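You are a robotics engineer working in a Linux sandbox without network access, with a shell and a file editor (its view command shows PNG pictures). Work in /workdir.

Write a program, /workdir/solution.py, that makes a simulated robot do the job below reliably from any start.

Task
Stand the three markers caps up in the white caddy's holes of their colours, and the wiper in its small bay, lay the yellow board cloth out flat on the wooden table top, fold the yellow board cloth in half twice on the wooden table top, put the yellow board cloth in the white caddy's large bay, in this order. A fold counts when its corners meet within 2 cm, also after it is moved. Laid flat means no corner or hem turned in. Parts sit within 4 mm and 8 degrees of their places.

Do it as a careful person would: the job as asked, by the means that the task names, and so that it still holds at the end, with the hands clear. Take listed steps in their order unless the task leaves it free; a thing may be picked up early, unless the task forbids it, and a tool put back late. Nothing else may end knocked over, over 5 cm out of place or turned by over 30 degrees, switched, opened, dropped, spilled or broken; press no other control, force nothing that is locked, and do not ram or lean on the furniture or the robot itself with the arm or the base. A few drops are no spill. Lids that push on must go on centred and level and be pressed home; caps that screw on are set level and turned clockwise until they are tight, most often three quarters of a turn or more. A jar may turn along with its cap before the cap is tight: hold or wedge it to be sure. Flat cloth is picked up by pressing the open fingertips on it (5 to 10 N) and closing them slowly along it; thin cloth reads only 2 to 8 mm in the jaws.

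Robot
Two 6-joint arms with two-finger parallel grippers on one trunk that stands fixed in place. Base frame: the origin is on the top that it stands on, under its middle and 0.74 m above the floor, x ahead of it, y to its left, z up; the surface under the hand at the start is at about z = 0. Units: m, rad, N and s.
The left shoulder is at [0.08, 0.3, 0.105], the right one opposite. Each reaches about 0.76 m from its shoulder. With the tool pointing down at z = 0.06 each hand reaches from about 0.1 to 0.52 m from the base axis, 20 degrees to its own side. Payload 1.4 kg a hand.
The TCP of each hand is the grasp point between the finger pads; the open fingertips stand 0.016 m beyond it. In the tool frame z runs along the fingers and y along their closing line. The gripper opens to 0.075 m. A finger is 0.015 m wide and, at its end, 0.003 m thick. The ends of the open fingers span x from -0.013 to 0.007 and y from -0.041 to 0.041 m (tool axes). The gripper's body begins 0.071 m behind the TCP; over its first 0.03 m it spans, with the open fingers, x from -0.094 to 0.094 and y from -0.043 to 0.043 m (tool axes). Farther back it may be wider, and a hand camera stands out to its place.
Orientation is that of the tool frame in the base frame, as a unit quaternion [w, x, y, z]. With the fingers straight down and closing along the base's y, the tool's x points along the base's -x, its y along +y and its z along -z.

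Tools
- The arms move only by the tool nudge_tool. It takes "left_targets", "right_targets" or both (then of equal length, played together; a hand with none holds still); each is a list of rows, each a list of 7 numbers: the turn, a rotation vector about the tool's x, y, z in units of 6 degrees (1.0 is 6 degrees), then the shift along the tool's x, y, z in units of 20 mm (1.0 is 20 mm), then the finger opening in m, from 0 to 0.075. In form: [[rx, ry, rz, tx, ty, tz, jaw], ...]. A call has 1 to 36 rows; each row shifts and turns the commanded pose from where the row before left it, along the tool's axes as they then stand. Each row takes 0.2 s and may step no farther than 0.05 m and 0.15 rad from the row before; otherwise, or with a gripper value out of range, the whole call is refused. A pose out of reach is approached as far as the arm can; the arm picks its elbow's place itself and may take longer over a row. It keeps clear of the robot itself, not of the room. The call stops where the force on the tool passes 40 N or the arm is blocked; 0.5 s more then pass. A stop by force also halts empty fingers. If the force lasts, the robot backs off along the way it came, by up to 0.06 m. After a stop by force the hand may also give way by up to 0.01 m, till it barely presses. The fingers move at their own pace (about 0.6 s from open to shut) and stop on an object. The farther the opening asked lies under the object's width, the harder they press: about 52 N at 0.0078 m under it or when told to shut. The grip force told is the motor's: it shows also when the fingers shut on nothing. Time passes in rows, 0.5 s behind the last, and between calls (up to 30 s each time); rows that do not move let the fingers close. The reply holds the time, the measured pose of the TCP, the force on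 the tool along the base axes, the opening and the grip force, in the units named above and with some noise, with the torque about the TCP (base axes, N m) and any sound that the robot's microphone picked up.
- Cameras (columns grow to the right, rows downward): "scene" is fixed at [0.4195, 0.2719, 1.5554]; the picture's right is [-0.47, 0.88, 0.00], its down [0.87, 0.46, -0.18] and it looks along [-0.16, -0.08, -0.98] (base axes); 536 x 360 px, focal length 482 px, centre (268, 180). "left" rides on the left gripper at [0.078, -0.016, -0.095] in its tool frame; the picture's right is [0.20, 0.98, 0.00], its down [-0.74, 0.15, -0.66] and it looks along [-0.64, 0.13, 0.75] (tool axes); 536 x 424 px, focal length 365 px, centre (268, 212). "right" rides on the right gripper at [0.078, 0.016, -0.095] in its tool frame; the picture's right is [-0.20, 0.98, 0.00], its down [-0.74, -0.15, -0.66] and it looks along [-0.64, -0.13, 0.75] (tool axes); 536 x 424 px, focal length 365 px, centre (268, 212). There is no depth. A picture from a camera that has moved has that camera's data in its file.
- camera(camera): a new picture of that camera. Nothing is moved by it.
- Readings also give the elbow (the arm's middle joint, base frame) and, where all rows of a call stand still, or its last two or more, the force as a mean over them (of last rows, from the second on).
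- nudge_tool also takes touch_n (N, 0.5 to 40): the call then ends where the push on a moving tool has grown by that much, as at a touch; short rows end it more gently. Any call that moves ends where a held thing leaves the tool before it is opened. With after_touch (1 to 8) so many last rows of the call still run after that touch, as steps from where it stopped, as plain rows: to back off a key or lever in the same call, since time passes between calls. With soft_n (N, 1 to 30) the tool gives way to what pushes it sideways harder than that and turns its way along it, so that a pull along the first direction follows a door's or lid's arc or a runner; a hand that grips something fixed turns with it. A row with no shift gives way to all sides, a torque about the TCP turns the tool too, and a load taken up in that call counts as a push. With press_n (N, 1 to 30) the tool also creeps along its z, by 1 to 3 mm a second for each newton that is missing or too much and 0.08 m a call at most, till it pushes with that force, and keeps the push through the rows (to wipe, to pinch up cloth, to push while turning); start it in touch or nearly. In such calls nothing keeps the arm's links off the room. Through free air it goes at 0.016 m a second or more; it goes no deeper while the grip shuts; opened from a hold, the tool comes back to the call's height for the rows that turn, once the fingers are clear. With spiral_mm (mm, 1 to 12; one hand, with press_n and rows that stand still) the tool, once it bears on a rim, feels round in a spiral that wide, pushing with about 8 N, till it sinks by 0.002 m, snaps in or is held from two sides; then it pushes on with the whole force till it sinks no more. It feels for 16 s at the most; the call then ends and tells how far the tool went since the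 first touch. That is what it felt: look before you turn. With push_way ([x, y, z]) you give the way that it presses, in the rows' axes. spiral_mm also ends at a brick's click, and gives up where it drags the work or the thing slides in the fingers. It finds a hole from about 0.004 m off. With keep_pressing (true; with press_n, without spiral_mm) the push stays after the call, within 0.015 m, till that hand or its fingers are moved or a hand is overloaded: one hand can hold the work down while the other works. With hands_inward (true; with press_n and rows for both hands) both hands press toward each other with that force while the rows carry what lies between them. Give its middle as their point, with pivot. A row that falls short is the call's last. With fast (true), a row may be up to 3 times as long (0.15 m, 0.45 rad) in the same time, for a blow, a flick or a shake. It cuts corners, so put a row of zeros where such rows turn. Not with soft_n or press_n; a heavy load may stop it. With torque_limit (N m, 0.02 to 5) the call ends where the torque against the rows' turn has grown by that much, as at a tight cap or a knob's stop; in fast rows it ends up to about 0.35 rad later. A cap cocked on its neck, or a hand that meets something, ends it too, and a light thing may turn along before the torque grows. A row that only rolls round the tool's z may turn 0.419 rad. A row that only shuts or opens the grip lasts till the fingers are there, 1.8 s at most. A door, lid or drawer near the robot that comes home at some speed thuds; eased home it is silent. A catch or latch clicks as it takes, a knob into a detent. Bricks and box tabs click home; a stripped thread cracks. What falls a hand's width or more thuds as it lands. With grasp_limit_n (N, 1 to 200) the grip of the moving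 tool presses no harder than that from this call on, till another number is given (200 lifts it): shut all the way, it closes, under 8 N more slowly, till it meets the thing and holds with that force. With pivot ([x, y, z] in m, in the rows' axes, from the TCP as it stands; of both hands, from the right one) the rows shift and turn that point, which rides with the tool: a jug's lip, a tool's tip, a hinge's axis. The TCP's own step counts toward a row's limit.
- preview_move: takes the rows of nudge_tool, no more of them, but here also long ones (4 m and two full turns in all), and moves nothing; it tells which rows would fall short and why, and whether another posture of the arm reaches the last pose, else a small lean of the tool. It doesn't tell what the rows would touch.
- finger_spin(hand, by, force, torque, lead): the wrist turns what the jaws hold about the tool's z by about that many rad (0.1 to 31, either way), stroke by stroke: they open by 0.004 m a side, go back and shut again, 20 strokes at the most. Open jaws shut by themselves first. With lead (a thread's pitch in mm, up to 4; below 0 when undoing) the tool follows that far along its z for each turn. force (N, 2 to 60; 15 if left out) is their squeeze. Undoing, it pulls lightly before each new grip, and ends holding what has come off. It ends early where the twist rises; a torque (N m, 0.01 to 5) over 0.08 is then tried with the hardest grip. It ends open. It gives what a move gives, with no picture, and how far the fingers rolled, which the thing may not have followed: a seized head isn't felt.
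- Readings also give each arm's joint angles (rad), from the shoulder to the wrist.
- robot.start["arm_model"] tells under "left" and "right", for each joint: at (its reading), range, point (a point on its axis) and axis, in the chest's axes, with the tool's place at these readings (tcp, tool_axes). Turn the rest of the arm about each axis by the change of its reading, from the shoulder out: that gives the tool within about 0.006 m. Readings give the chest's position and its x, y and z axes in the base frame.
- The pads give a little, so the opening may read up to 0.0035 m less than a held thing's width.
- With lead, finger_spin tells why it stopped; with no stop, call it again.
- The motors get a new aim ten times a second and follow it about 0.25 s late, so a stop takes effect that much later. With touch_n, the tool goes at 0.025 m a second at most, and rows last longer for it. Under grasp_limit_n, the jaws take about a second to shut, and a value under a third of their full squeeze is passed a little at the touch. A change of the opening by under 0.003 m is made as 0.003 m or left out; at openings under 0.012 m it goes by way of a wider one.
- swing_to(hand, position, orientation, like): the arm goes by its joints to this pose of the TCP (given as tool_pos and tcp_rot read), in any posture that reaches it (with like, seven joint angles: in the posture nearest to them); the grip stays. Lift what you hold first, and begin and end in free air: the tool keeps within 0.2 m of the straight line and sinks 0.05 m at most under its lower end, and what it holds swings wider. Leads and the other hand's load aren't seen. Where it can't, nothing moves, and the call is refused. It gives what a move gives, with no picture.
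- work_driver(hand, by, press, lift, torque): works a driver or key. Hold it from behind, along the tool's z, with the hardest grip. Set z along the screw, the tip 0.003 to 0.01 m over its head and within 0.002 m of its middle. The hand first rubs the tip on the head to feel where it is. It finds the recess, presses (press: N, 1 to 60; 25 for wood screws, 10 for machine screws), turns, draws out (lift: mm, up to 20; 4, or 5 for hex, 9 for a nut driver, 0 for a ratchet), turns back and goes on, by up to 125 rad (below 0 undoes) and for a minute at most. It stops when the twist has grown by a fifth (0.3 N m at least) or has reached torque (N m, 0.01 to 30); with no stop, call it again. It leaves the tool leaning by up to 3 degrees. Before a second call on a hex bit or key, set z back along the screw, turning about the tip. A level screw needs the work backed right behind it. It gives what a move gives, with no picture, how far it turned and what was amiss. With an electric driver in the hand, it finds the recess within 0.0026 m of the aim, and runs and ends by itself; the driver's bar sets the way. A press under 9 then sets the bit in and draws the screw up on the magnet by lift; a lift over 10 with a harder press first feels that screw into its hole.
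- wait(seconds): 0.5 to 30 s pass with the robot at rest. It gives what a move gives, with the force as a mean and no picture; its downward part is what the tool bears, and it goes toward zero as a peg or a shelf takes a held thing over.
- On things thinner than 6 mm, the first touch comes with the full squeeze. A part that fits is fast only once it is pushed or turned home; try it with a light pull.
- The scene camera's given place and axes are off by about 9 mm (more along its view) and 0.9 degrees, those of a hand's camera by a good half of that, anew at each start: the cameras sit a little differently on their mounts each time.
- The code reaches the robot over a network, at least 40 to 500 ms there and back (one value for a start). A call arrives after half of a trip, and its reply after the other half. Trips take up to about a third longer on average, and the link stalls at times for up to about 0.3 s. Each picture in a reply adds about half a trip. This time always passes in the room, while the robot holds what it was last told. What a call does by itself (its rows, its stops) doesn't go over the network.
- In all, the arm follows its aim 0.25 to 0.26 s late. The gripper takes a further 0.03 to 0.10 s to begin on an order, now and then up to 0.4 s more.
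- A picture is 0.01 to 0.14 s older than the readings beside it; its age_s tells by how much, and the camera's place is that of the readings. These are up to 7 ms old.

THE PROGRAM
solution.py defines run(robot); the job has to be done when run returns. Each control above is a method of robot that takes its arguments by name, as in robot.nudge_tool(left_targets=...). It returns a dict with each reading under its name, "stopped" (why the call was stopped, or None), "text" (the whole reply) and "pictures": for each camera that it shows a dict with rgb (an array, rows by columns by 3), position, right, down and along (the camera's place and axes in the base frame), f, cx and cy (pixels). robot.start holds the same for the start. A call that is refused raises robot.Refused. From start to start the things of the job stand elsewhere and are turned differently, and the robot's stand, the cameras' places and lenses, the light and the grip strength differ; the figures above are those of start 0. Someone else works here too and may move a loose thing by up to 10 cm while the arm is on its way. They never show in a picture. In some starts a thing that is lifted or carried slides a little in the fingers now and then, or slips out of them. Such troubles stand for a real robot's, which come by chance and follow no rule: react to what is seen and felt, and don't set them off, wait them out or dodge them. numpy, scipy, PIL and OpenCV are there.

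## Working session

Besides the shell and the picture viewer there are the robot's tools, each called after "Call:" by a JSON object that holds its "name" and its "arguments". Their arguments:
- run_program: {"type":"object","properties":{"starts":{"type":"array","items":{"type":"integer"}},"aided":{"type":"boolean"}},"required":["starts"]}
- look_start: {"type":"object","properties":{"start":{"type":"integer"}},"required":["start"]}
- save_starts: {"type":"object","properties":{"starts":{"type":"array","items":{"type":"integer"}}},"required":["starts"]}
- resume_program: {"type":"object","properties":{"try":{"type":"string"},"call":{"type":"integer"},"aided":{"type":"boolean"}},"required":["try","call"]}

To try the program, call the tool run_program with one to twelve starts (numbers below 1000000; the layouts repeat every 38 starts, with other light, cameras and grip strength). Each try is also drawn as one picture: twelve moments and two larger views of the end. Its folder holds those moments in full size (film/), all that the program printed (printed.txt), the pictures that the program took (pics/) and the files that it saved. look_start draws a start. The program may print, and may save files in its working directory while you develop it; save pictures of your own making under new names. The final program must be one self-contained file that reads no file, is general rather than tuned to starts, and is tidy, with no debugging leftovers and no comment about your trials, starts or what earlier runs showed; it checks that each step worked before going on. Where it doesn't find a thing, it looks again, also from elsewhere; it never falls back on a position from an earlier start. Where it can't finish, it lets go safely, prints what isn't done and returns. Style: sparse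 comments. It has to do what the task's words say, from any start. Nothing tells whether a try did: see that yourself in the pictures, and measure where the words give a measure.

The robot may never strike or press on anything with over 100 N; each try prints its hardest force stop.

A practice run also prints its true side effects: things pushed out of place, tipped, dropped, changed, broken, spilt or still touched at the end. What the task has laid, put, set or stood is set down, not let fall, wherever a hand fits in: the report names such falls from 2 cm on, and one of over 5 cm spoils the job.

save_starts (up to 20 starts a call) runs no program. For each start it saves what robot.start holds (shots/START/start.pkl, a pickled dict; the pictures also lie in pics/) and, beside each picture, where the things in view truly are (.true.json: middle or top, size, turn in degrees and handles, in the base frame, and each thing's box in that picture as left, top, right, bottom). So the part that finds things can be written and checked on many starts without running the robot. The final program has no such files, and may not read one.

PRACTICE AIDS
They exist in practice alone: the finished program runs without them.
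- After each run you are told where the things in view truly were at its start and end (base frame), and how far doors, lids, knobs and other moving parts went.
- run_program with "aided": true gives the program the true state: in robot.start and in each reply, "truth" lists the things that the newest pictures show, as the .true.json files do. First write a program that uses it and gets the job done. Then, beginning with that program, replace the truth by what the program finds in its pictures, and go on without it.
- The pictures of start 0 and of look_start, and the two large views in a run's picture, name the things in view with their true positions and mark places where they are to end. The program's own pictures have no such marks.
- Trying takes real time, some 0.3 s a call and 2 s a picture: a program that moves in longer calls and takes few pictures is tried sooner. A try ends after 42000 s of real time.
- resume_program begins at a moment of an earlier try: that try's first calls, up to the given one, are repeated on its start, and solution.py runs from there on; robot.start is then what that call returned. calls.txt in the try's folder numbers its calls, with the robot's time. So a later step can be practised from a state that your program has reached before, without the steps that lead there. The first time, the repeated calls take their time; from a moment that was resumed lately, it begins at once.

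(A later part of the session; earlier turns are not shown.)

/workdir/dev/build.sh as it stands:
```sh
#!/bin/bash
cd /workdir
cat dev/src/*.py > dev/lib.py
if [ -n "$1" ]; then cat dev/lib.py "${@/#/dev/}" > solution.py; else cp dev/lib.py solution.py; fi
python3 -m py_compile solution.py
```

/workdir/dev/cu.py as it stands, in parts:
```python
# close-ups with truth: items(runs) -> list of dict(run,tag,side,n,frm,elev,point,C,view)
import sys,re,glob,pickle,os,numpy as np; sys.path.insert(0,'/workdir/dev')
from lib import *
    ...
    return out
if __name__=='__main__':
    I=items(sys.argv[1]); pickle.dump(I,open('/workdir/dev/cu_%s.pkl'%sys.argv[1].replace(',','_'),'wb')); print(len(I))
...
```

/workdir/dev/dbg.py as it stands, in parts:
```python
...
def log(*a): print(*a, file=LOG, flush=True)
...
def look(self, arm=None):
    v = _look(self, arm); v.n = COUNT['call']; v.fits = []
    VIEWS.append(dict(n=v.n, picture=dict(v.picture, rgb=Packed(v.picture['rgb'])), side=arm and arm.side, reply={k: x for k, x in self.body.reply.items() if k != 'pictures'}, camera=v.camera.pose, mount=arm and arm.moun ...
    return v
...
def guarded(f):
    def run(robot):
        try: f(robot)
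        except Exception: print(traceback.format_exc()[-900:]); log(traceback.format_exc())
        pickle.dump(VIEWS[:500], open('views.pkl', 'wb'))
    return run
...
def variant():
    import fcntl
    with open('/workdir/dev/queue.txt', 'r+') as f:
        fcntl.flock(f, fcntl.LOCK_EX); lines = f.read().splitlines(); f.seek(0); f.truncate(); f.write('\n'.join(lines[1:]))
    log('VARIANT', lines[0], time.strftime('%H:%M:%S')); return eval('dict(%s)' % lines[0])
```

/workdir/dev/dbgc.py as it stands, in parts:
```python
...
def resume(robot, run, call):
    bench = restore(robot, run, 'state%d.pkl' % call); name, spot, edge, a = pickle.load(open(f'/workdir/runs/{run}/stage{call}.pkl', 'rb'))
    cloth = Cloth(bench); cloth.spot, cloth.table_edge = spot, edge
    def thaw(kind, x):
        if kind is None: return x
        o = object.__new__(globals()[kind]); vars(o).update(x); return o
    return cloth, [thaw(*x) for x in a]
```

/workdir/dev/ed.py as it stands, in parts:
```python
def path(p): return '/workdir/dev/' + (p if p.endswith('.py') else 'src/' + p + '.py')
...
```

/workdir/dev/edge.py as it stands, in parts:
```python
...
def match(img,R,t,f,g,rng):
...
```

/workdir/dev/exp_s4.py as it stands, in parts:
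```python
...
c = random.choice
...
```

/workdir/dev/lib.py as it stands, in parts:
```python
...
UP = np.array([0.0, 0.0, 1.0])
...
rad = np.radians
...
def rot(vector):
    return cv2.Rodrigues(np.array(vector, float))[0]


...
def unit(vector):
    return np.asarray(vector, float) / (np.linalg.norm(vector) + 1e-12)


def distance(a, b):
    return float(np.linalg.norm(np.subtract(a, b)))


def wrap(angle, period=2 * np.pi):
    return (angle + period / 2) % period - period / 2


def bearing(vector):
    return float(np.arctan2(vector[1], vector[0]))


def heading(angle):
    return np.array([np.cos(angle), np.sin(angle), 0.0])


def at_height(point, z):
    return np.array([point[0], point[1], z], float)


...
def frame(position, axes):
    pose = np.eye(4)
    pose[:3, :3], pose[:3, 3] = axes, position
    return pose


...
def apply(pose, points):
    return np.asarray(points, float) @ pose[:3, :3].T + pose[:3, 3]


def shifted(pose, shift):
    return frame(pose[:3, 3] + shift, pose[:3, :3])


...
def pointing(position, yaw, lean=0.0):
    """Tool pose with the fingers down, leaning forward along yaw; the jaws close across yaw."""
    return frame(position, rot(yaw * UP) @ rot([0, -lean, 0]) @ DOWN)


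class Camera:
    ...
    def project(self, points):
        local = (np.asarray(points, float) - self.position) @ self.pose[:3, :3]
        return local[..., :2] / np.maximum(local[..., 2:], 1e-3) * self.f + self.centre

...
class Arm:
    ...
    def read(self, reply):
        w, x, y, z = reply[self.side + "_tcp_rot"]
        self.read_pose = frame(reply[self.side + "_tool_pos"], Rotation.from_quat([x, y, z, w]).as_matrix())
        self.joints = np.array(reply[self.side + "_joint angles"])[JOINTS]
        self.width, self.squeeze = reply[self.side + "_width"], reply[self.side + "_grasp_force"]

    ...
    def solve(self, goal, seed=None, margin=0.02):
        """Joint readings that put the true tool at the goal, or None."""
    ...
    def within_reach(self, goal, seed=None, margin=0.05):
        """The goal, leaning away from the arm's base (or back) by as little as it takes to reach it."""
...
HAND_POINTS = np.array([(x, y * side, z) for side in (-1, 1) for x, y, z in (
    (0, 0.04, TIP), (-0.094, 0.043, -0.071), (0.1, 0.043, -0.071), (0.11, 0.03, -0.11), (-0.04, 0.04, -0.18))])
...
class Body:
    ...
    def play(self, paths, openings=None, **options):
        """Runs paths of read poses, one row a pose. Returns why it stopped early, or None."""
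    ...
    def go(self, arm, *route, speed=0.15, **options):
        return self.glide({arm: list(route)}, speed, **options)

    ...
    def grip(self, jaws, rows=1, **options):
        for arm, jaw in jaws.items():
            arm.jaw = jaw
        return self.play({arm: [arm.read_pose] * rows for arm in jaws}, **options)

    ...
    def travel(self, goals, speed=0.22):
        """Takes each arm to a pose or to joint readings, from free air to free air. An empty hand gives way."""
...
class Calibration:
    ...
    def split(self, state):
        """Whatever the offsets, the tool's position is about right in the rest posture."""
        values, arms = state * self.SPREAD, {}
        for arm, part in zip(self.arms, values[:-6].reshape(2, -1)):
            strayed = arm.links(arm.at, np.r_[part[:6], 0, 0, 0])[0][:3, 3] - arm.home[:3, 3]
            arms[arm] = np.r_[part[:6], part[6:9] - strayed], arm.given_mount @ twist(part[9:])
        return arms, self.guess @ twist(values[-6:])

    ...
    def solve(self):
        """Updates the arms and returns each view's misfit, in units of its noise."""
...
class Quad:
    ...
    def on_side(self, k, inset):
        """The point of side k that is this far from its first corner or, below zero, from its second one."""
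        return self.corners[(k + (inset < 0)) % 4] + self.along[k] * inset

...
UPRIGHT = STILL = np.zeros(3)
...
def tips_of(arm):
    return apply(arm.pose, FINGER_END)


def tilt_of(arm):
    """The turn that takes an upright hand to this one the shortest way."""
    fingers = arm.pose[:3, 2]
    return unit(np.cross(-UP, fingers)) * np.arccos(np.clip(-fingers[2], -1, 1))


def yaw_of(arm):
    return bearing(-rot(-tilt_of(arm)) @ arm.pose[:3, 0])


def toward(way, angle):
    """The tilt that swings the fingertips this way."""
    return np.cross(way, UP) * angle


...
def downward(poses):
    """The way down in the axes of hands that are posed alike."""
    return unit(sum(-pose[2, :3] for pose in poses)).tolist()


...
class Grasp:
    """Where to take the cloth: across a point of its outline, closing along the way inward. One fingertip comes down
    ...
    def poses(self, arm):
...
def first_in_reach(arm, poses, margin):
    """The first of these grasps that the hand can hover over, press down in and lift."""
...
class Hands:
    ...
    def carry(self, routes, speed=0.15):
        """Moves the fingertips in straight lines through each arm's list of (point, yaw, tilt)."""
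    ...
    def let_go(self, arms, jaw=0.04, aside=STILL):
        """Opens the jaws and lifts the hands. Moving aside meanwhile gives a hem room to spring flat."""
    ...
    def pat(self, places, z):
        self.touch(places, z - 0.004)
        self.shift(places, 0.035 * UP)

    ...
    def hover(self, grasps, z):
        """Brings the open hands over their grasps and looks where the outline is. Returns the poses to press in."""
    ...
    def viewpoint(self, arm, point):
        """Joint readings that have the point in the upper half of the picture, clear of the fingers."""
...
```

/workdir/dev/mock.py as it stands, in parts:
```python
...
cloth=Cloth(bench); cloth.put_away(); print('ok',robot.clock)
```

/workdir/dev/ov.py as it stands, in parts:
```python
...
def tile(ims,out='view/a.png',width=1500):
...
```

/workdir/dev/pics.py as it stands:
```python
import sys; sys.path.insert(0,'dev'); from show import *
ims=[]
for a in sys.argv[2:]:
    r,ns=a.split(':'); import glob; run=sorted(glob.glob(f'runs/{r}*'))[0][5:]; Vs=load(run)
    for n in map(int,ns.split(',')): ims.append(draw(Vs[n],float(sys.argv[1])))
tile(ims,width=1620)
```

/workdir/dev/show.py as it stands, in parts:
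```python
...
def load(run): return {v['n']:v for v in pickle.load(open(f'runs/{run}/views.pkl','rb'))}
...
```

```bash
cd /workdir && cat > dev/cv.py <<'EOF'
# crops round the corner: cv.py file tag frm,elev [first] [count]
import sys,pickle,numpy as np; sys.path.insert(0,'/workdir/dev'); from lib import *; from ov import tile
def crop(r,s=2,w=100,h=70,marks=True,img=None):
    v=r['v']; cam=Camera(v['camera'],v['picture']); c=cam.project(r['point']); rgb=v['picture']['rgb'] if img is None else img
    M=np.array([[s,0,s*(w-c[0])],[0,s,s*(h*1.2-c[1])]]); im=cv2.warpAffine(rgb,M,(2*w*s,2*h*s),flags=cv2.INTER_CUBIC)
    if img is None: im=np.clip(im*min(2.0,220/np.percentile(im,98)),0,255).astype(np.uint8)
    im=np.ascontiguousarray(im[::-1,::-1]); C=r['C']; C=C[np.linalg.norm((C-r['point'])[:,:2],axis=1)<.12]; C=C[np.argsort(C[:,2])]
    if marks:
        for p,col in zip(cam.project(C),((255,0,0),(255,0,255),(0,0,255),(0,255,255))):
            q=np.array([2*w*s-1,2*h*s-1])-(M@np.r_[p,1]); cv2.circle(im,tuple(np.round(q).astype(int).tolist()),2,col,-1)
    d=max([distance(a,b) for a in C for b in C] or [0])
    cv2.putText(im,'%s:%d e%d d%d'%(r['run'][9:],r['n'],r['elev'],d*1000),(4,14),0,0.45,(255,255,255),1); return im
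if __name__=='__main__':
    I=[r for r in pickle.load(open(sys.argv[1],'rb')) if r['tag']==sys.argv[2] and '%d,%d'%(r['frm'],r['elev']) in sys.argv[3].split('/')]
    a=int(sys.argv[4]) if len(sys.argv)>4 else 0; n=int(sys.argv[5]) if len(sys.argv)>5 else 16
    tile([crop(r) for r in I[a:a+n]],width=1620)
EOF
python3 dev/cv.py dev/cu_075.pkl fold_again -45,37/-40,52 0 16
```

```text
(no output)
```

View /workdir/view/a.png

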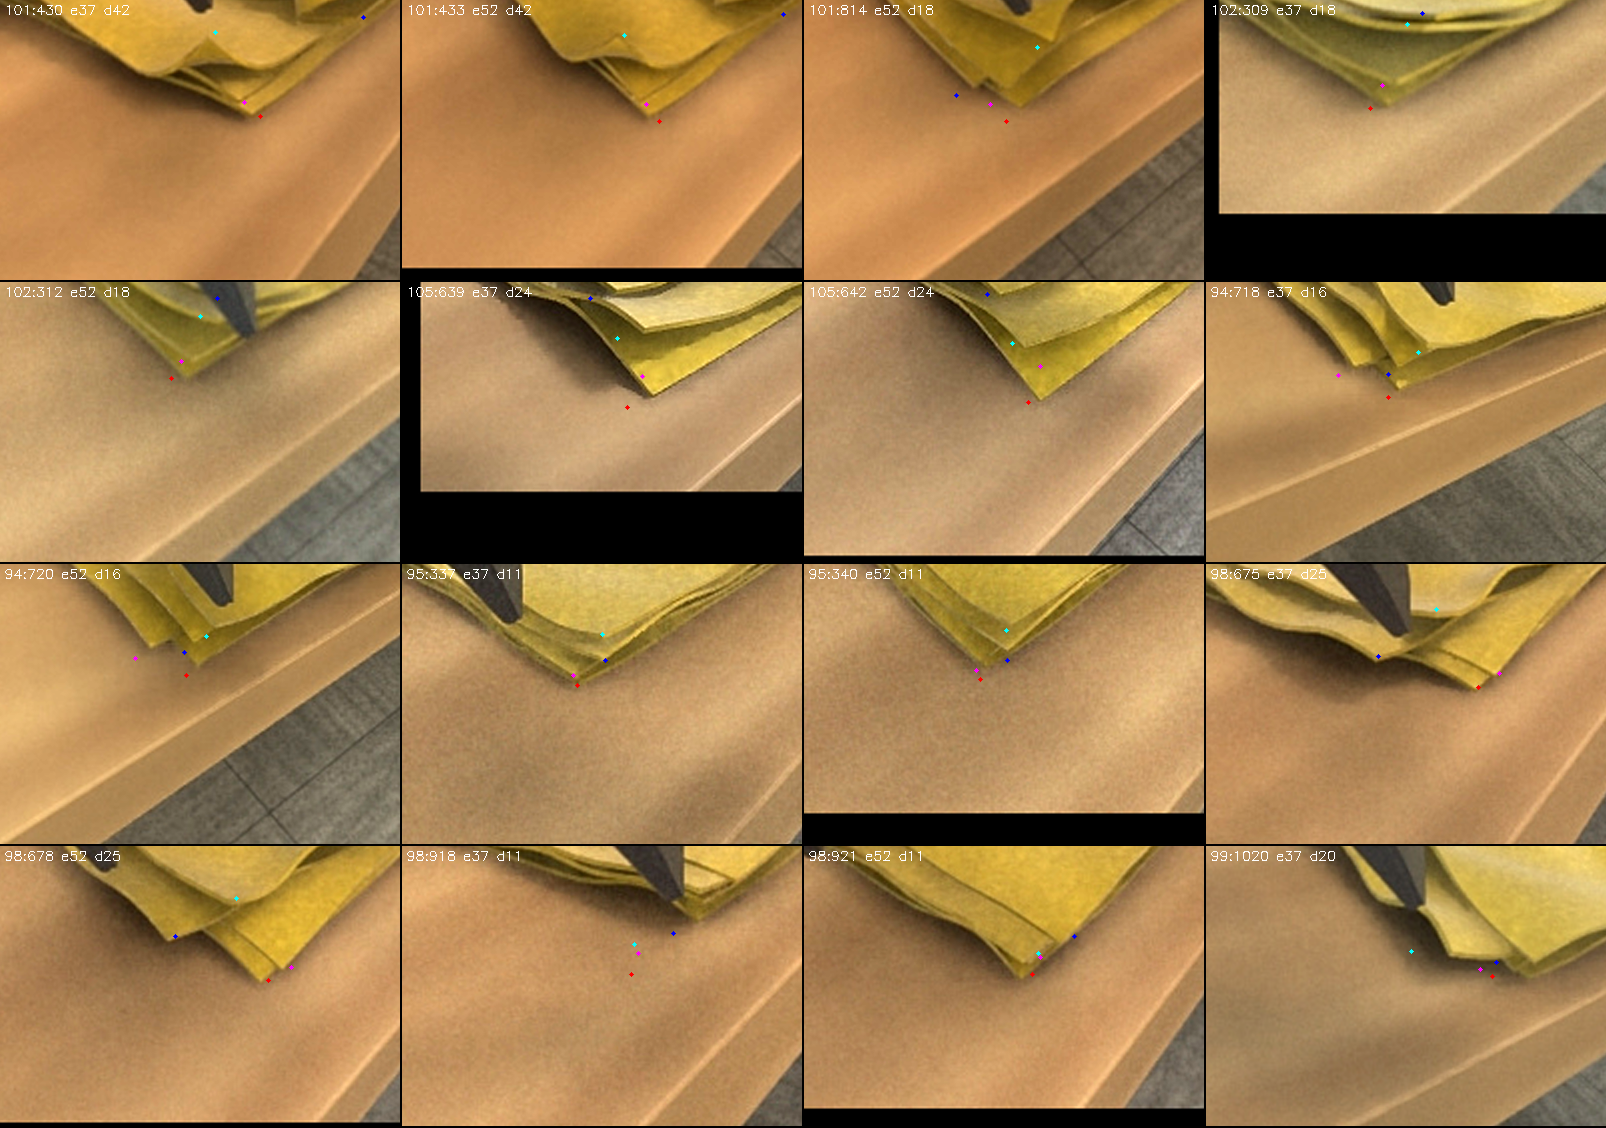

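```bash
cd /workdir && cat > dev/t72.py <<'EOF'
# stow: corner offsets through the stage
import re,glob,sys,numpy as np
for d in sorted(sum([glob.glob(f'runs/{r}_start*') for r in sys.argv[1].split(',')],[])):
    L=open(d+'/log.txt').read().splitlines(); on=False; order=None; last=None
    for l in L:
        m=re.match(r'\s*TRUTH ([\w ]+?) (\[.*)',l)
        if l.startswith('== fold_once'):
            C=np.array(last[0]); o=np.argsort(C[:,0]); order=sorted(o[:2],key=lambda k:-C[k,1])+sorted(o[2:],key=lambda k:C[k,1])
        if l.startswith('== '):
            on=l.startswith('== stow') or l.startswith('== slide')
            if on: print(d[5:],l[3:20])
        if on and ('!!' in l or 'SHOVEL' in l): print('   ',l[:100])
        if m and eval(m[2]):
            last=eval(m[2])
            if on and m[1] in ('hover','shovelled','lowered','measured'):
                NL,NR,FR,FL=C=np.array(last[0])[order]; f=lambda v:'%4d%4d%3d'%tuple(v)
                print('   %-9s FR%s|NR%s NL%s FL%s max %d top %d'%(m[1],f(FR),f(NR-FR),f(NL-FR),f(FL-FR),max(np.linalg.norm(a-b) for a in C for b in C),last[2]*1000))
EOF
python3 dev/t72.py 075; grep -h '!!' runs/075*/log.txt | cut -c1-75 | sed 's/\[.*//' | sort | uniq -c | sort -rn
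```

```text
075_start100 stow call 879 20:
   hover     FR 469 -21  1|NR  -1  -1  2 NL  -2  10  5 FL   3   0  8 max 11 top 20
      SHOVEL w3.5
   shovelled FR 464  14  2|NR   0  -1  3 NL  -3  14  5 FL   3   3  7 max 15 top 60
   lowered   FR 426 594  7|NR  -2  -2  3 NL  -4  14  5 FL   5   2  9 max 16 top 51
   measured  FR 425 594  7|NR  -1  -2  3 NL  -3  14  5 FL   7   3  9 max 16 top 24
075_start101 stow call 817 20:
   hover     FR 483 -15  1|NR -10  -5  2 NL  -4  -1  2 FL  -7  12  8 max 18 top 23
      SHOVEL w3.0
   shovelled FR 480  21  1|NR  -9  -4  2 NL  -4   0  3 FL  -7  15  8 max 20 top 48
   lowered   FR 439 586  6|NR  -8   7  3 NL   0  13  3 FL  -3  23 10 max 25 top 43
   measured  FR 439 586  6|NR  -8   7  3 NL   0  12  3 FL  -3  23 10 max 25 top 33
075_start102 stow call 315 20:
   hover     FR 473 -10  1|NR   0   2  4 NL   2   4 17 FL  -2  11 15 max 18 top 23
      SHOVEL w3.1
   shovelled FR 471  26  1|NR   0   2  4 NL   2   5 17 FL  -2  11 15 max 18 top 55
   lowered   FR 433 591  6|NR   4  17  6 NL   7  19 14 FL   3  22 14 max 26 top 50
   measured  FR 432 591  7|NR   5  17  5 NL   8  18 12 FL   4  21 12 max 24 top 33
075_start94 stow call 723 21:
   hover     FR 489 -25  1|NR  -9  -6  1 NL  -4   2  2 FL   1   3 11 max 16 top 25
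      !! shovel the finger did not get under the cloth
075_start94 slide call 745 21
   measured  FR 490 -40  1|NR  -8  -6  1 NL  -4   3  2 FL   2   6 12 max 19 top 24
075_start94 stow call 758 21:
   hover     FR 490 -40  1|NR  -8  -6  1 NL  -4   3  2 FL   2   6 12 max 19 top 24
      SHOVEL w11.3
   shovelled FR 498  -5  2|NR  -8  -5  0 NL  -6   8  1 FL   0  13 11 max 22 top 55
   lowered   FR 447 601  6|NR  -3   1  2 NL  -2  13  2 FL   1  14 12 max 18 top 49
   measured  FR 451 612  6|NR  -3   0  2 NL  -3  12  2 FL  -1  11 12 max 16 top 47
075_start94 slide call 787 21
   measured  FR 437 591  6|NR  -3   1  2 NL  -2  13  2 FL   0  12 12 max 16 top 42
075_start95 stow call 343 20:
   hover     FR 451 -26  1|NR  -1   0  2 NL   4   4  6 FL   0   7  9 max 11 top 14
      SHOVEL w5.3
   shovelled FR 453  14  1|NR  -1  -1  2 NL   3   3  7 FL   0   6  9 max 10 top 60
   lowered   FR 436 600  6|NR  -1  -2  2 NL   1  -1  6 FL  -3   0  8 max 8 top 51
   measured  FR 436 600  6|NR  -1  -2  2 NL   1  -1  6 FL  -1   3  8 max 8 top 22
075_start98 stow call 924 20:
   hover     FR 475 -14  1|NR   1   1  5 NL   2  -1  9 FL   4   8  7 max 11 top 19
      SHOVEL w2.4
   shovelled FR 473   7  1|NR   0   0  5 NL   1   2  9 FL   3  10  7 max 12 top 49
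   lowered   FR 431 577  8|NR  -1   1  5 NL   3  13  7 FL   4  18  6 max 19 top 50
   measured  FR 431 576  7|NR   0   1  6 NL   3  12  8 FL   4  18  7 max 19 top 26
075_start99 stow call 1026 21
   hover     FR 488 -13  1|NR  -2  -2  1 NL  -7 -18  7 FL   2  -3  6 max 20 top 21
      SHOVEL w3.2
   shovelled FR 490  19  1|NR  -2  -3  1 NL  -8 -16  6 FL   2  -2  7 max 18 top 61
   lowered   FR 442 614  6|NR  -2  -2  1 NL  -3 -17  6 FL   2  -7  9 max 18 top 57
   measured  FR 442 614  6|NR  -1  -2  1 NL  -3 -16  6 FL   2  -5  9 max 17 top 25
     16   !! hover an arm was stopped on its way: the arm fell short
      8   !! catch the hanging corner was not caught
      6   !! carry the arm fell short
      5   !! put_away time
      5   !! carry the cloth slipped out
      4   !! spread the fingers closed on nothing
      4   !! seat_wiper the wiper did not go in
      3   !! hover the cloth has moved
      3   !! fold_over a layer was left behind
      1   !! unfurl the fingers closed on nothing
      1   !! shovel the finger did not get under the cloth
      1   !! pick_wiper the wiper has moved
      1   !! measure an arm was stopped on its way: the arm fell short
      1   !! find_tip an arm was stopped on its way: the arm fell short
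      1   !! carry stopped in row 1 (left hand): the arm was blocked; the commanded
      1   !! carry stopped in row 1 (left hand): the arm was blocked (hand on the o
      1   !! carry stopped in row 1 (left hand): the arm was blocked (arm near the 
```

```bash
cd /workdir && awk '/== stow call 723/,/== stow call 758/' runs/075_start94/log.txt | cut -c1-210 | grep -v "camera\|   fit" | head -60
```

```text
== stow call 723 21:03:00
724 t1433.5 r1 [ 257.8 -282.8  139.8] w74.7 g0 f-1 roll0.0   
725 t1437.4 l14 [274.4 562.7 124.5] w74.7 g0 f1 roll-0.1   
727 t1442.8 l17 [422.8 104.9  52.1] w49.7 g0 f2 roll-3.3   
  sight [416, 117, 0] [0, 1, 0]
  TRUTH hover [[[480, -31, 2], [489, -25, 1], [490, -22, 12], [485, -23, 3]], 0.27, 0.025]
729 t1446.6 l10 [417.3 137.9  52.3] w49.7 g0 f1 roll-52.9   
730 t1448.5 l4 [417.3 135.9  32.6] w49.7 g0 f2 roll-53.1   
731 t1449.9 l2 [418.1 135.8  32.2] w49.7 g0 f3 roll-53.2 {'press_n': 2, 'push_way': [1.3093905381626621e-18, 0.9271838516467094, 0.37460660064068924]}  
732 t1452.7 l8 [424.6 103.8  32.1] w49.5 g0 f3 roll-53.7 {'press_n': 2, 'push_way': [1.3093905381626621e-18, 0.9271838516467094, 0.37460660064068924]}  
733 t1455.0 l4 [417.7  96.9  19.5] w2.1 g57 f1 roll-53.3   
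734 t1456.3 l1 [417.7  96.9  19.5] w2.1 g57 f1 roll-53.3   
735 t1457.7 l1 [417.6  97.3  19. ] w20.0 g0 f1 roll-53.2   
736 t1459.6 l4 [416.3 141.   18.9] w20.0 g0 f1 roll-53.3   
737 t1463.0 l11 [417.1 159.   49.5] w20.0 g0 f-1 roll-0.2   
  !! shovel the finger did not get under the cloth
== set_down call 737 21:03:45
738 t1464.4 l1 [417.7 158.9  49.6] w40.0 g0 f-1 roll0.0 r1 [ 257.4 -283.3  139.8] w39.8 g0 f1 roll0.0   
739 t1466.2 l3 [416.8 157.5  97.4] w40.0 g0 f-1 roll0.2 r3 [ 254.6 -285.4  186.4] w39.8 g0 f-0 roll-0.0   
740 t1470.2 l14 [328.4 625.2 126.9] w75.0 g0 f-2 roll0.0   
742 t1473.6 l6 [193.2 659.1 179. ] w75.0 g0 f-4 roll0.1   
744 t1476.0 l3 [213.2 606.2 177.7] w75.0 g0 f2 roll-0.1   
  TRUTH measured [[[482, -46, 2], [490, -40, 1], [492, -34, 13], [486, -37, 3]], 0.26, 0.024]
  share 0.03
  quad 0.03 [[216, 743], [211, 657], [239, 653], [239, 743]] [86, 29, 91, 24] dents [3, 4, 7, 1] blunts [638, 104, 58, 207] [4 4 7 1]
  stowed False
== slide call 745 21:03:56
746 t1479.2 l6 [235.2 670.   79.8] w3.7 g0 f2 roll-0.1   
747 t1480.6 l1 [234.9 670.7  67.7] w3.7 g0 f2 roll-0.2   
748 t1482.5 l4 [235.4 672.5  51.5] w3.7 g0 f12 roll-0.1   
749 t1490.7 l36 [329.  327.3  25.1] w3.7 g0 f1 roll1.3 {'press_n': 2, 'push_way': [0.0364262326167383, 0.0011912932365728056, 0.9993356345071339]}  
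750 t1496.3 l22 [393.3 104.9  17.1] w3.7 g0 f0 roll2.3 {'press_n': 2, 'push_way': [0.0364262326167383, 0.0011912932365728056, 0.9993356345071339]}  
751 t1498.0 l3 [393.6 103.1  60.7] w3.7 g0 f-2 roll2.7   
  STROKE [[[160, -580, 0]]]
  PEEK slide stroked [('l', 752, [392, 101, 45])]
  TRUTH stroked [[[482, -46, 2], [490, -40, 1], [492, -34, 13], [486, -37, 3]], 0.26, 0.024]
753 t1502.9 l15 [358.2 131.3 125.3] w75.0 g0 f-0 roll-0.6   
755 t1505.9 l5 [312.9  -9.2 128.9] w75.0 g0 f-3 roll-0.1   
757 t1508.7 l4 [410.2   2.1 123.2] w75.0 g0 f-3 roll0.2   
  TRUTH measured [[[482, -46, 2], [490, -40, 1], [492, -34, 13], [486, -37, 3]], 0.26, 0.024]
  share 0.25
  TRUTH RESULT slide [[[482, -46, 2], [490, -40, 1], [492, -34, 13], [486, -37, 3]], 0.26, 0.024]
  quad 0.25 [[341, 98], [341, -54], [498, -37], [489, 103]] [152, 158, 140, 148] dents [5, 6, 4, 11] blunts [0, 4, 6, 8] [1 6 2 1]
  stowed False
  packet True 
== stow call 758 21:04:26
```

```bash
cd /workdir && for s in 102 98 95 101; do echo s$s; awk '/== stow/,/SHOVEL/' runs/075_start$s/log.txt | cut -c1-150 | grep -v "camera\|   fit" | tail -12; done
```

```text
s102
317 t531.9 l6 [276.6 563.3 130.1] w74.9 g0 f-0 roll-0.3   
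319 t536.0 l15 [400.6 121.4  49.1] w49.9 g0 f3 roll-3.4   
  sight [396, 132, 0] [0, 0, 0]
  TRUTH hover [[[473, -8, 5], [473, -10, 1], [471, 1, 16], [475, -6, 18]], 0.27, 0.023]
321 t539.2 l10 [398.7 149.8  52.7] w49.9 g0 f0 roll-52.9   
322 t540.8 l4 [398.7 148.6  31. ] w49.9 g0 f1 roll-53.2   
323 t542.0 l2 [398.7 148.8  30.6] w49.9 g0 f2 roll-53.4 {'press_n': 2, 'push_way': [1.0515514506743553e-16, 0.9271838516119623, 0.37460660072669155]} 
324 t544.4 l8 [406.1 115.7  30.4] w49.9 g0 f3 roll-53.9 {'press_n': 2, 'push_way': [1.0515514506743553e-16, 0.9271838516119623, 0.37460660072669155]} 
325 t545.9 l4 [400.8 110.2  18.4] w3.1 g51 f-0 roll-53.5   
326 t546.9 l1 [400.8 110.2  18.4] w3.1 g51 f0 roll-53.5   
327 t550.1 l12 [399.5 124.   49.5] w3.1 g51 f0 roll-0.6   
  SHOVEL w3.1
s98
926 t1362.1 l7 [279.4 565.2 129.1] w74.5 g0 f1 roll-0.2   
928 t1366.2 l16 [403.2 119.5  51.3] w50.4 g0 f0 roll-3.6   
  sight [400, 129, 0] [0, -1, 0]
  TRUTH hover [[[476, -13, 6], [475, -14, 1], [479, -6, 8], [477, -15, 10]], 0.27, 0.019]
930 t1369.1 l10 [402.8 143.1  52.5] w50.4 g0 f0 roll-52.8   
931 t1370.6 l4 [403.4 145.8  31.2] w50.4 g0 f3 roll-53.3   
932 t1371.6 l2 [403.6 145.7  31. ] w50.4 g0 f2 roll-53.4 {'press_n': 2, 'push_way': [4.6046774021016997e-17, 0.9271838516400452, 0.3746066006571838]} 
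933 t1373.9 l8 [408.5 113.3  30.5] w50.0 g0 f3 roll-53.8 {'press_n': 2, 'push_way': [4.6046774021016997e-17, 0.9271838516400452, 0.3746066006571838]} 
934 t1375.3 l4 [404.2 108.   20.4] w2.8 g53 f1 roll-53.6   
935 t1376.1 l1 [404.2 108.   20.3] w2.8 g53 f1 roll-53.6   
936 t1379.2 l12 [402.9 121.3  48. ] w2.4 g53 f-1 roll-0.3   
  SHOVEL w2.4
s95
345 t518.6 l6 [276.2 566.8 129.2] w74.7 g0 f2 roll-0.3   
347 t522.7 l16 [390.8 109.2  48.3] w49.6 g0 f1 roll-3.3   
  sight [388, 122, 0] [0, 0, 0]
  TRUTH hover [[[451, -19, 10], [451, -26, 1], [450, -26, 3], [455, -22, 7]], 0.26, 0.014]
349 t525.6 l10 [390.5 137.6  53.3] w49.6 g0 f-0 roll-53.1   
350 t527.2 l4 [391.7 139.5  33.1] w49.6 g0 f2 roll-53.1   
351 t528.3 l2 [392.  140.   32.3] w49.6 g0 f2 roll-53.3 {'press_n': 2, 'push_way': [1.1831099053944203e-16, 0.9271838517398318, 0.37460660041020344]} 
352 t530.5 l8 [397.5 107.6  32. ] w49.3 g0 f4 roll-53.8 {'press_n': 2, 'push_way': [1.1831099053944203e-16, 0.9271838517398318, 0.37460660041020344]} 
353 t532.5 l4 [391.  102.4  19.8] w5.9 g12 f1 roll-53.5   
354 t533.3 l1 [391.  102.4  19.8] w5.9 g12 f1 roll-53.5   
355 t536.2 l11 [391.2 117.4  48.2] w5.3 g8 f-0 roll0.1   
  SHOVEL w5.3
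s101
819 t1262.7 l6 [276.8 560.  126.5] w74.4 g0 f-2 roll-0.2   
821 t1266.9 l16 [408.8 112.9  48.5] w50.4 g0 f0 roll-3.3   
  sight [400, 122, 0] [0, 2, 0]
  TRUTH hover [[[479, -16, 3], [473, -20, 3], [483, -15, 1], [476, -3, 9]], 0.26, 0.023]
823 t1269.9 l10 [399.  143.5  56.1] w50.4 g0 f-0 roll-52.8   
824 t1271.4 l4 [401.6 142.9  32.5] w50.2 g0 f2 roll-53.3   
825 t1272.5 l2 [402.1 141.7  32.4] w50.2 g0 f3 roll-53.5 {'press_n': 2, 'push_way': [2.811069203091376e-17, 0.9271838516458508, 0.3746066006428145]}  
826 t1274.8 l8 [409.  108.5  32.4] w50.2 g0 f2 roll-53.9 {'press_n': 2, 'push_way': [2.811069203091376e-17, 0.9271838516458508, 0.3746066006428145]}  
827 t1276.3 l4 [403.3 103.5  23.8] w3.2 g58 f1 roll-53.8   
828 t1277.2 l1 [403.  103.1  23.9] w3.2 g58 f1 roll-53.8   
829 t1280.4 l12 [401.3 117.5  46.2] w3.0 g58 f-2 roll0.2   
  SHOVEL w3.0
```

```bash
cd /workdir && python3 dev/pics.py 0.75 075_start102:320,328 075_start95:348,356 075_start98:929,937 075_start101:822,830; grep -h -B3 "REPORT shut" runs/069*/log.txt runs/070*/log.txt | grep " l[14] " | cut -c1-80
```

```text
333 t470.9 l4 [394.  105.9  18.5] w4.2 g51 f1 roll-53.4   
334 t471.8 l1 [392.7 105.3  17.7] w4.2 g52 f0 roll-53.4   
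337 t486.5 l4 [391.7 105.2  20.3] w4.2 g51 f2 roll-53.3   
338 t487.4 l1 [390.7 104.4  18.3] w4.2 g51 f0 roll-53.1   
```

View /workdir/view/a.png

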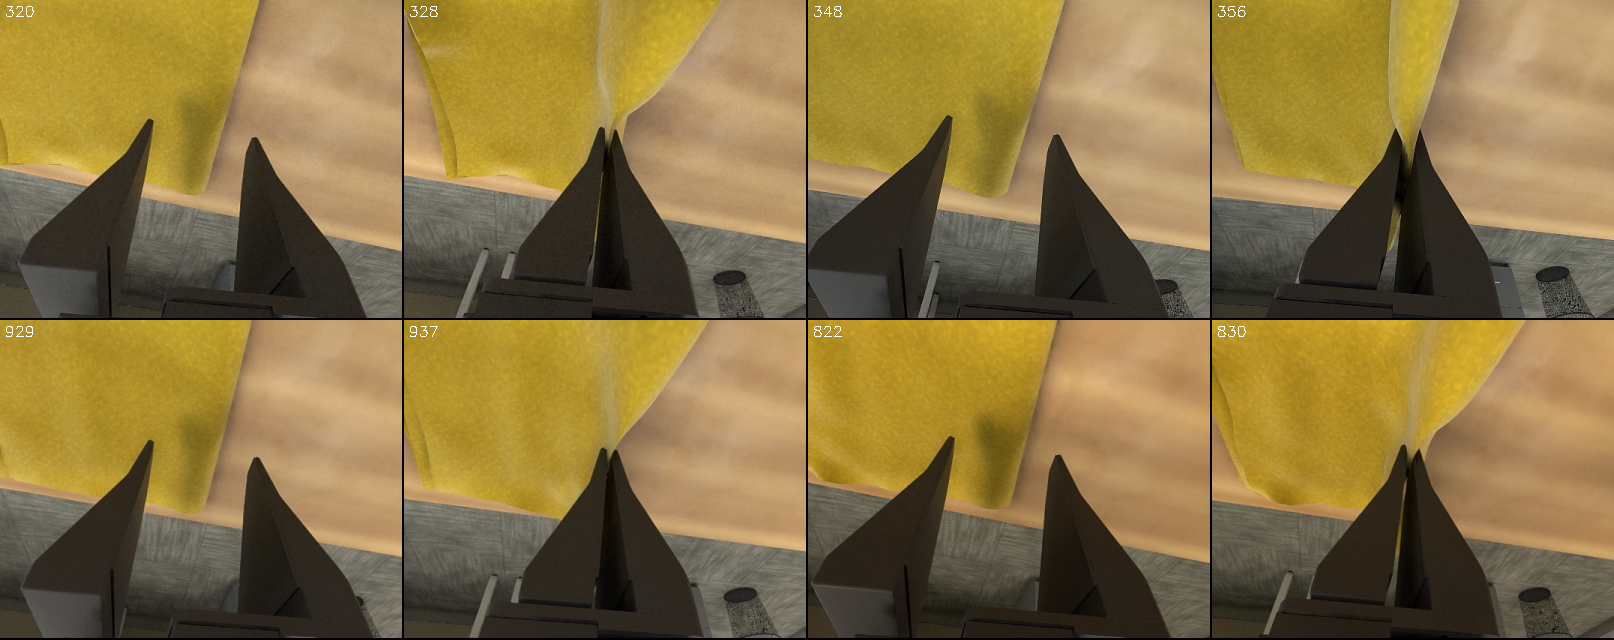

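```bash
cd /workdir && cat dev/cn.sh dev/mock2.py | head -30; dev/cn.sh 075_start102 315; cat > dev/exp_w3.py <<'EOF'
from itertools import combinations
OUT = []
def report(bench, tag, V, arm=None):
    v = bench.look(arm or bench.left)
    t = [t for t in bench.body.truth or [] if 'cloth' in t['name']]
    if not t: return OUT.append(tag + ' unseen')
    C = np.array(t[0]['own_corners']) * 1000
    if 'order' not in V: V['order'] = np.argsort(C[:, 2])
    FR, NR, NL, FL = C[V['order']]; f = lambda v: '%4d%4d%3d' % tuple(v)
    line = '%-7s %d FR%s|NR%s NL%s FL%s max %d top %d' % (tag, COUNT['call'], f(FR), f(NR - FR), f(NL - FR), f(FL - FR), max(distance(a, b) for a, b in combinations(C, 2)), t[0]['top_z'] * 1000)
    log('REPORT', line); OUT.append(line)
def peer(arm, point, frm, elev, dist=0.16):
    eye = point + dist * (heading(frm) * np.cos(elev) + UP * np.sin(elev))
    for dy, lean, out in sorted(product(range(-30, 31, 10), range(-20, 61, 10), range(-10, 41, 10)), key=lambda o: abs(o[0]) + abs(o[2]) + .5 * abs(o[1] - (58 - np.degrees(elev)))):
        axes = rot(toward(unit(at_height(eye, 0) - arm.base), rad(out))) @ pointing(UP, frm + np.pi + rad(dy), rad(lean))[:3, :3]
        pose = frame(eye - axes @ arm.mount[:3, 3], axes); u, v = Camera(pose @ arm.mount, dict(f=365, cx=268, cy=212)).project(point)
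        if 90 < u < 446 and 45 < v < 115 and apply(pose, HAND_POINTS)[:, 2].min() > 0.03:
            q = arm.solve(pose, margin=.05)
            if q is not None: return q
def experiment(robot):
    V = dict(run='075_start102', call=315, at=0.5, press=2, depth=26, gap=12, pitch=22, jaw=50, pats=[], sink=5, carry=True, watch=True); V.update(variant())
    cloth, (packet,) = resume(robot, V['run'], V['call']); hands, body, bench, arm, right = cloth.hands, cloth.body, cloth.bench, cloth.left, cloth.right
    inward = packet.inward[3]; point = packet.on_side(3, packet.lengths[3] * V['at'])
    body.travel({arm: hands.viewpoint(arm, point)}); report(bench, 'before', V)
    for at, inset, low in V['pats']:
        p = packet.on_side(3, packet.lengths[3] * at) + inward * inset / 1000
        if arm.jaw > 0.01: arm.jaw = 0.004; body.travel({arm: arm.within_reach(pointing(p + 0.06 * UP, rad(0)))})
        hands.pat({arm: (p, -inward * V.get('arc', 0))}, low / 1000 + 0.004)
    if V['pats']: report(bench, 'patted', V)
    grasp = Grasp(point, inward, (V['jaw'] - V['gap']) / 1000, V['gap'] / 1000, yaw=bearing(inward) + np.pi / 2)
    hands.hover({arm: grasp}, 0.006); grasp.tilt = rad(90 - V['pitch']); pose = first_in_reach(arm, grasp.poses(arm), 0.04)
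    body.go(arm, shifted(pose, 0.025 * UP)); body.go(arm, shifted(pose, 0.002 * UP), speed=0.05)
    press = dict(press_n=V['press'], push_way=downward([pose])); body.grip({arm: arm.jaw}, 2, **press); report(bench, 'pressed', V)
    for part in (0.5, 0.5) if V['watch'] else (1,):
        n = int(7 * part); body.play({arm: [shifted(arm.read_pose, inward * ((V['gap'] + V['depth']) * part + 3 * (part < 1)) / 1000 * min(k / n, 1)) for k in range(1, n + 2)]}, **press); report(bench, 'under', V)
    body.play({arm: [shifted(arm.read_pose, -V['sink'] / 4000 * k * UP) for k in range(1, 5)]}, [0.75, 0.5, 0.25, 0]); body.grip({arm: 0.0})
    report(bench, 'shut', V); OUT[-1] += ' w%.1f g%.0f' % (arm.width * 1000, arm.squeeze)
    hands.carry({arm: [(at_height(tips_of(arm) - back * inward, 0.035), yaw_of(arm), tilt) for back, tilt in ((0.01, tilt_of(arm)), (0.03, UPRIGHT))]}); report(bench, 'upright', V)
    if not V['carry']: return
    bay, way = cloth.bay(), bench.caddy[:3, 1] * np.sign(bench.caddy[1, 1]); yaw = yaw_of(arm) + wrap(bearing(way) - bearing(-inward))
    hands.carry({arm: [(at_height(tips_of(arm), 0.045) - 0.02 * inward, yaw_of(arm), UPRIGHT), (bay - 0.25 * way + 0.04 * UP, yaw, UPRIGHT)]}); report(bench, 'dragged', V)
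    hands.carry({arm: [(bay + way * s + z * UP, yaw, UPRIGHT) for s, z in ((-0.13, 0.06), (-0.03, 0.06))]}); report(bench, 'over', V)
    hands.carry({arm: [(bay + way * s + z * UP, yaw, UPRIGHT) for s, z in ((0.016, 0.04), (0.038, 0.018))]}, 0.08)
    hands.let_go([arm], 0.03); body.travel({arm: hands.viewpoint(arm, bay)}); report(bench, 'end', V)
def outer(robot):
    try: experiment(robot)
    finally: print(*OUT, sep='\n')
run = guarded(outer)
EOF
dev/build.sh dbg.py dbgc.py exp_w3.py; printf '%s\n' "pats=[(0.5,10,0)]" "at=0.5" > dev/queue.txt;  python3 dev/mock2.py 075_start102 315 | cut -c1-200 | head -20
```

```text
#!/bin/bash
# cn.sh run mycall : the tool's call number for my logged call (preview_move is not counted in my log)
grep -v preview_move /workdir/runs/$1/calls.txt | sed -n "$2p"; grep -m1 "^$2 " /workdir/runs/$1/log.txt | cut -c1-60
# mock run of a resume experiment: python3 dev/mock2.py run call  (uses + restores dev/queue.txt, runs every line)
import sys,os,pickle; RUN,CALL=sys.argv[1:3]
exec(open('/workdir/dev/mock.py').read().split("robot=Robot()")[0])
Q=open('/workdir/dev/queue.txt').read(); S_=pickle.load(open(f'/workdir/runs/{RUN}/state{CALL}.pkl','rb'))
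START=pickle.load(open(f'/workdir/runs/{RUN}/start.pkl','rb'))
M.Outline.edge=lambda s,p,*a:p
try:
    for line in Q.splitlines():
        robot=Robot()
        for n in ('left','right'): robot.arms[n].joints=S_['arms'][n]['joints']; robot.arms[n].read_pose=S_['arms'][n]['read_pose']
        robot.poly=np.array(square_at(np.array([.39,.055,0]),.148,.148)); robot.corners=np.array([[.44,.6,.001*k] for k in range(4)])
        M.OUT[:]=[]; M.print=lambda *a,**k:None if k else print(*[l[:150] for l in a[0].splitlines() if '^^' not in l and '~~' not in l][-5:],sep='\n'); M.run(robot); print(line[:50],'clock',int(robot.clock))
finally: open('/workdir/dev/queue.txt','w').write(Q)
318 528.8 s nudge_tool
315 t528.8 r17 [ 259.9 -280.7  142.1] w74.9 g0 f2 roll-0.2  
pats=[(0.5,10,0)] clock 40
at=0.5 clock 34
```

```bash
cd /workdir && printf '%s\n' "at=0.5" "pats=[(0.5,12,0),(0.5,6,0)]" > dev/queue.txt
```

```text
(no output)
```

Call:
{"name": "resume_program", "arguments": {"try": "075_start102", "call": 318, "aided": true}}

```text
start 102: the program ran to its end; ended at 567 s after 27 calls; force stops 0; side effects: none; picture: runs/076_start102/film.png
truly, at the start (base frame, m): red board marker middle [0.408, 0.269, 0.01], turned 113.0 degrees; green board marker middle [0.352, 0.357, 0.01], turned 85.0 degrees; blue board marker middle [0.408, 0.423, 0.01], turned 103.0 degrees; orange board wiper middle [0.373, 0.502, 0.015], turned -176.0 degrees; yellow board cloth middle [0.189, 0.436, 0.018], its own corners [[0.189, 0.353, 0.001], [0.083, 0.466, 0.002], [0.147, 0.486, 0.019], [0.291, 0.414, 0.001]], 29% lying open; wooden table top top [0.151, 0.035, 0.0], turned 90.0 degrees; white caddy's large bay top [0.36, 0.665, 0.005], turned 90.0 degrees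; blue t-shirt middle [0.267, -0.162, 0.025], its own corners (two of the hem, then the upper outer ends) [[0.353, -0.161, 0.002], [0.269, -0.129, 0.014], [0.29, -0.261, 0.001], [0.283, -0.088, 0.001]], the middle of its top edge [0.201, -0.249, 0.003], 19% lying open; folded blue t-shirt middle [0.315, -0.532, 0.031], turned 91.0 degrees; folded blue t-shirt middle [0.307, -0.537, 0.01], turned 89.0 degrees; white caddy middle [0.303, 0.665, 0.025], turned 90.0 degrees
truly, at the end (base frame, m): red board marker middle [0.173, 0.607, 0.072], turned -2.0 degrees; green board marker middle [0.173, 0.666, 0.072], turned -2.0 degrees; blue board marker middle [0.173, 0.725, 0.072], turned -2.0 degrees; orange board wiper middle [0.231, 0.665, 0.02], turned -90.0 degrees; yellow board cloth middle [0.365, 0.672, 0.011], its own corners [[0.441, 0.611, 0.012], [0.439, 0.606, 0.006], [0.439, 0.615, 0.018], [0.444, 0.613, 0.018]], 25% lying open; wooden table top top [0.151, 0.035, 0.0], turned 90.0 degrees; white caddy's large bay top [0.36, 0.665, 0.005], turned 90.0 degrees; white caddy middle [0.304, 0.665, 0.025], turned 90.0 degrees; blue t-shirt middle [0.267, -0.162, 0.025], its own corners (two of the hem, then the upper outer ends) [[0.353, -0.161, 0.002], [0.269, -0.129, 0.014], [0.29, -0.261, 0.001], [0.283, -0.088, 0.001]], the middle of its top edge [0.201, -0.249, 0.003], 19% lying open; folded blue t-shirt middle [0.315, -0.532, 0.031], turned 91.0 degrees; folded blue t-shirt middle [0.307, -0.537, 0.01], turned 89.0 degrees
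before  318 FR 473 -10  1|NR   0   2  4 NL  -2  11 15 FL   2   4 17 max 18 top 23
pressed 324 FR 473 -10  1|NR   0   2  4 NL  -2  11 15 FL   2   4 17 max 18 top 23
under   326 FR 473 -11  1|NR  -1   2  4 NL  -2  11 14 FL   2   4 16 max 17 top 23
under   328 FR 473 -11  1|NR  -1   2  4 NL  -2  10 14 FL   2   3 16 max 17 top 30
shut    331 FR 472 -18  1|NR   0   1  4 NL  -2  10 15 FL   2   3 17 max 18 top 25 w3.5 g51
upright 333 FR 472  22  1|NR   0   2  5 NL  -3  13 15 FL   1   6 17 max 20 top 54
dragged 335 FR 435 325  1|NR   0   2  5 NL  -3  12 15 FL   1   6 17 max 19 top 62
over    337 FR 438 556  2|NR   2  -8 13 NL   1  -8 30 FL   4 -12 29 max 31 top 86
end     342 FR 439 606  6|NR   2   5  6 NL   0   9 12 FL   5   7 12 max 15 top 35
```

Call:
{"name": "resume_program", "arguments": {"try": "075_start102", "call": 318, "aided": true}}

```text
start 102: the program ran to its end; ended at 577 s after 35 calls; force stops 0; side effects: none; picture: runs/077_start102/film.png
truly, at the start (base frame, m): red board marker middle [0.408, 0.269, 0.01], turned 113.0 degrees; green board marker middle [0.352, 0.357, 0.01], turned 85.0 degrees; blue board marker middle [0.408, 0.423, 0.01], turned 103.0 degrees; orange board wiper middle [0.373, 0.502, 0.015], turned -176.0 degrees; yellow board cloth middle [0.189, 0.436, 0.018], its own corners [[0.189, 0.353, 0.001], [0.083, 0.466, 0.002], [0.147, 0.486, 0.019], [0.291, 0.414, 0.001]], 29% lying open; wooden table top top [0.151, 0.035, 0.0], turned 90.0 degrees; white caddy's large bay top [0.36, 0.665, 0.005], turned 90.0 degrees; blue t-shirt middle [0.267, -0.162, 0.025], its own corners (two of the hem, then the upper outer ends) [[0.353, -0.161, 0.002], [0.269, -0.129, 0.014], [0.29, -0.261, 0.001],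 [0.283, -0.088, 0.001]], the middle of its top edge [0.201, -0.249, 0.003], 19% lying open; folded blue t-shirt middle [0.315, -0.532, 0.031], turned 91.0 degrees; folded blue t-shirt middle [0.307, -0.537, 0.01], turned 89.0 degrees; white caddy middle [0.303, 0.665, 0.025], turned 90.0 degrees
truly, at the end (base frame, m): red board marker middle [0.173, 0.607, 0.072], turned -2.0 degrees; green board marker middle [0.173, 0.666, 0.072], turned -2.0 degrees; blue board marker middle [0.173, 0.725, 0.072], turned -2.0 degrees; orange board wiper middle [0.231, 0.665, 0.02], turned -90.0 degrees; yellow board cloth middle [0.366, 0.663, 0.01], its own corners [[0.439, 0.605, 0.011], [0.438, 0.586, 0.007], [0.44, 0.61, 0.018], [0.443, 0.607, 0.018]], 25% lying open; wooden table top top [0.151, 0.035, 0.0], turned 90.0 degrees; white caddy's large bay top [0.36, 0.665, 0.005], turned 90.0 degrees; white caddy middle [0.304, 0.665, 0.025], turned 90.0 degrees; blue t-shirt middle [0.267, -0.162, 0.025], its own corners (two of the hem, then the upper outer ends) [[0.353, -0.161, 0.002], [0.269, -0.129, 0.014], [0.29, -0.261, 0.001], [0.283, -0.088, 0.001]], the middle of its top edge [0.201, -0.249, 0.003], 19% lying open; folded blue t-shirt middle [0.315, -0.532, 0.031], turned 91.0 degrees; folded blue t-shirt middle [0.307, -0.537, 0.01], turned 89.0 degrees
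before  318 FR 473 -10  1|NR   0   2  4 NL  -2  11 15 FL   2   4 17 max 18 top 23
patted  326 FR 473 -10  1|NR   0   2  4 NL  -2  11 15 FL   2   4 17 max 18 top 23
pressed 332 FR 473 -10  1|NR   0   2  4 NL  -2  11 15 FL   2   4 17 max 18 top 23
under   334 FR 473 -11  1|NR  -1   2  4 NL  -2  11 14 FL   2   4 16 max 17 top 23
under   336 FR 473 -11  1|NR  -1   1  4 NL  -2  10 14 FL   2   3 16 max 17 top 29
shut    339 FR 473 -16  1|NR   0   2  4 NL  -2  11 15 FL   2   4 17 max 18 top 27 w8.6 g20
upright 341 FR 471  19  1|NR   0   3  6 NL  -2  15 16 FL   2   8 18 max 22 top 53
dragged 343 FR 436 319  1|NR   0   4  6 NL  -2  15 16 FL   2   9 18 max 22 top 59
over    345 FR 443 536  1|NR   0  13 14 NL   1  13 33 FL   3  10 31 max 35 top 78
end     350 FR 438 586  7|NR   1  19  4 NL   2  24 11 FL   5  21 11 max 26 top 29
```

```bash
cd /workdir; python3 dev/pics.py 0.75 076_start102:324,326,328,331,333,337 077_start102:332,334,336,339,341,345
```

```text
(no output)
```

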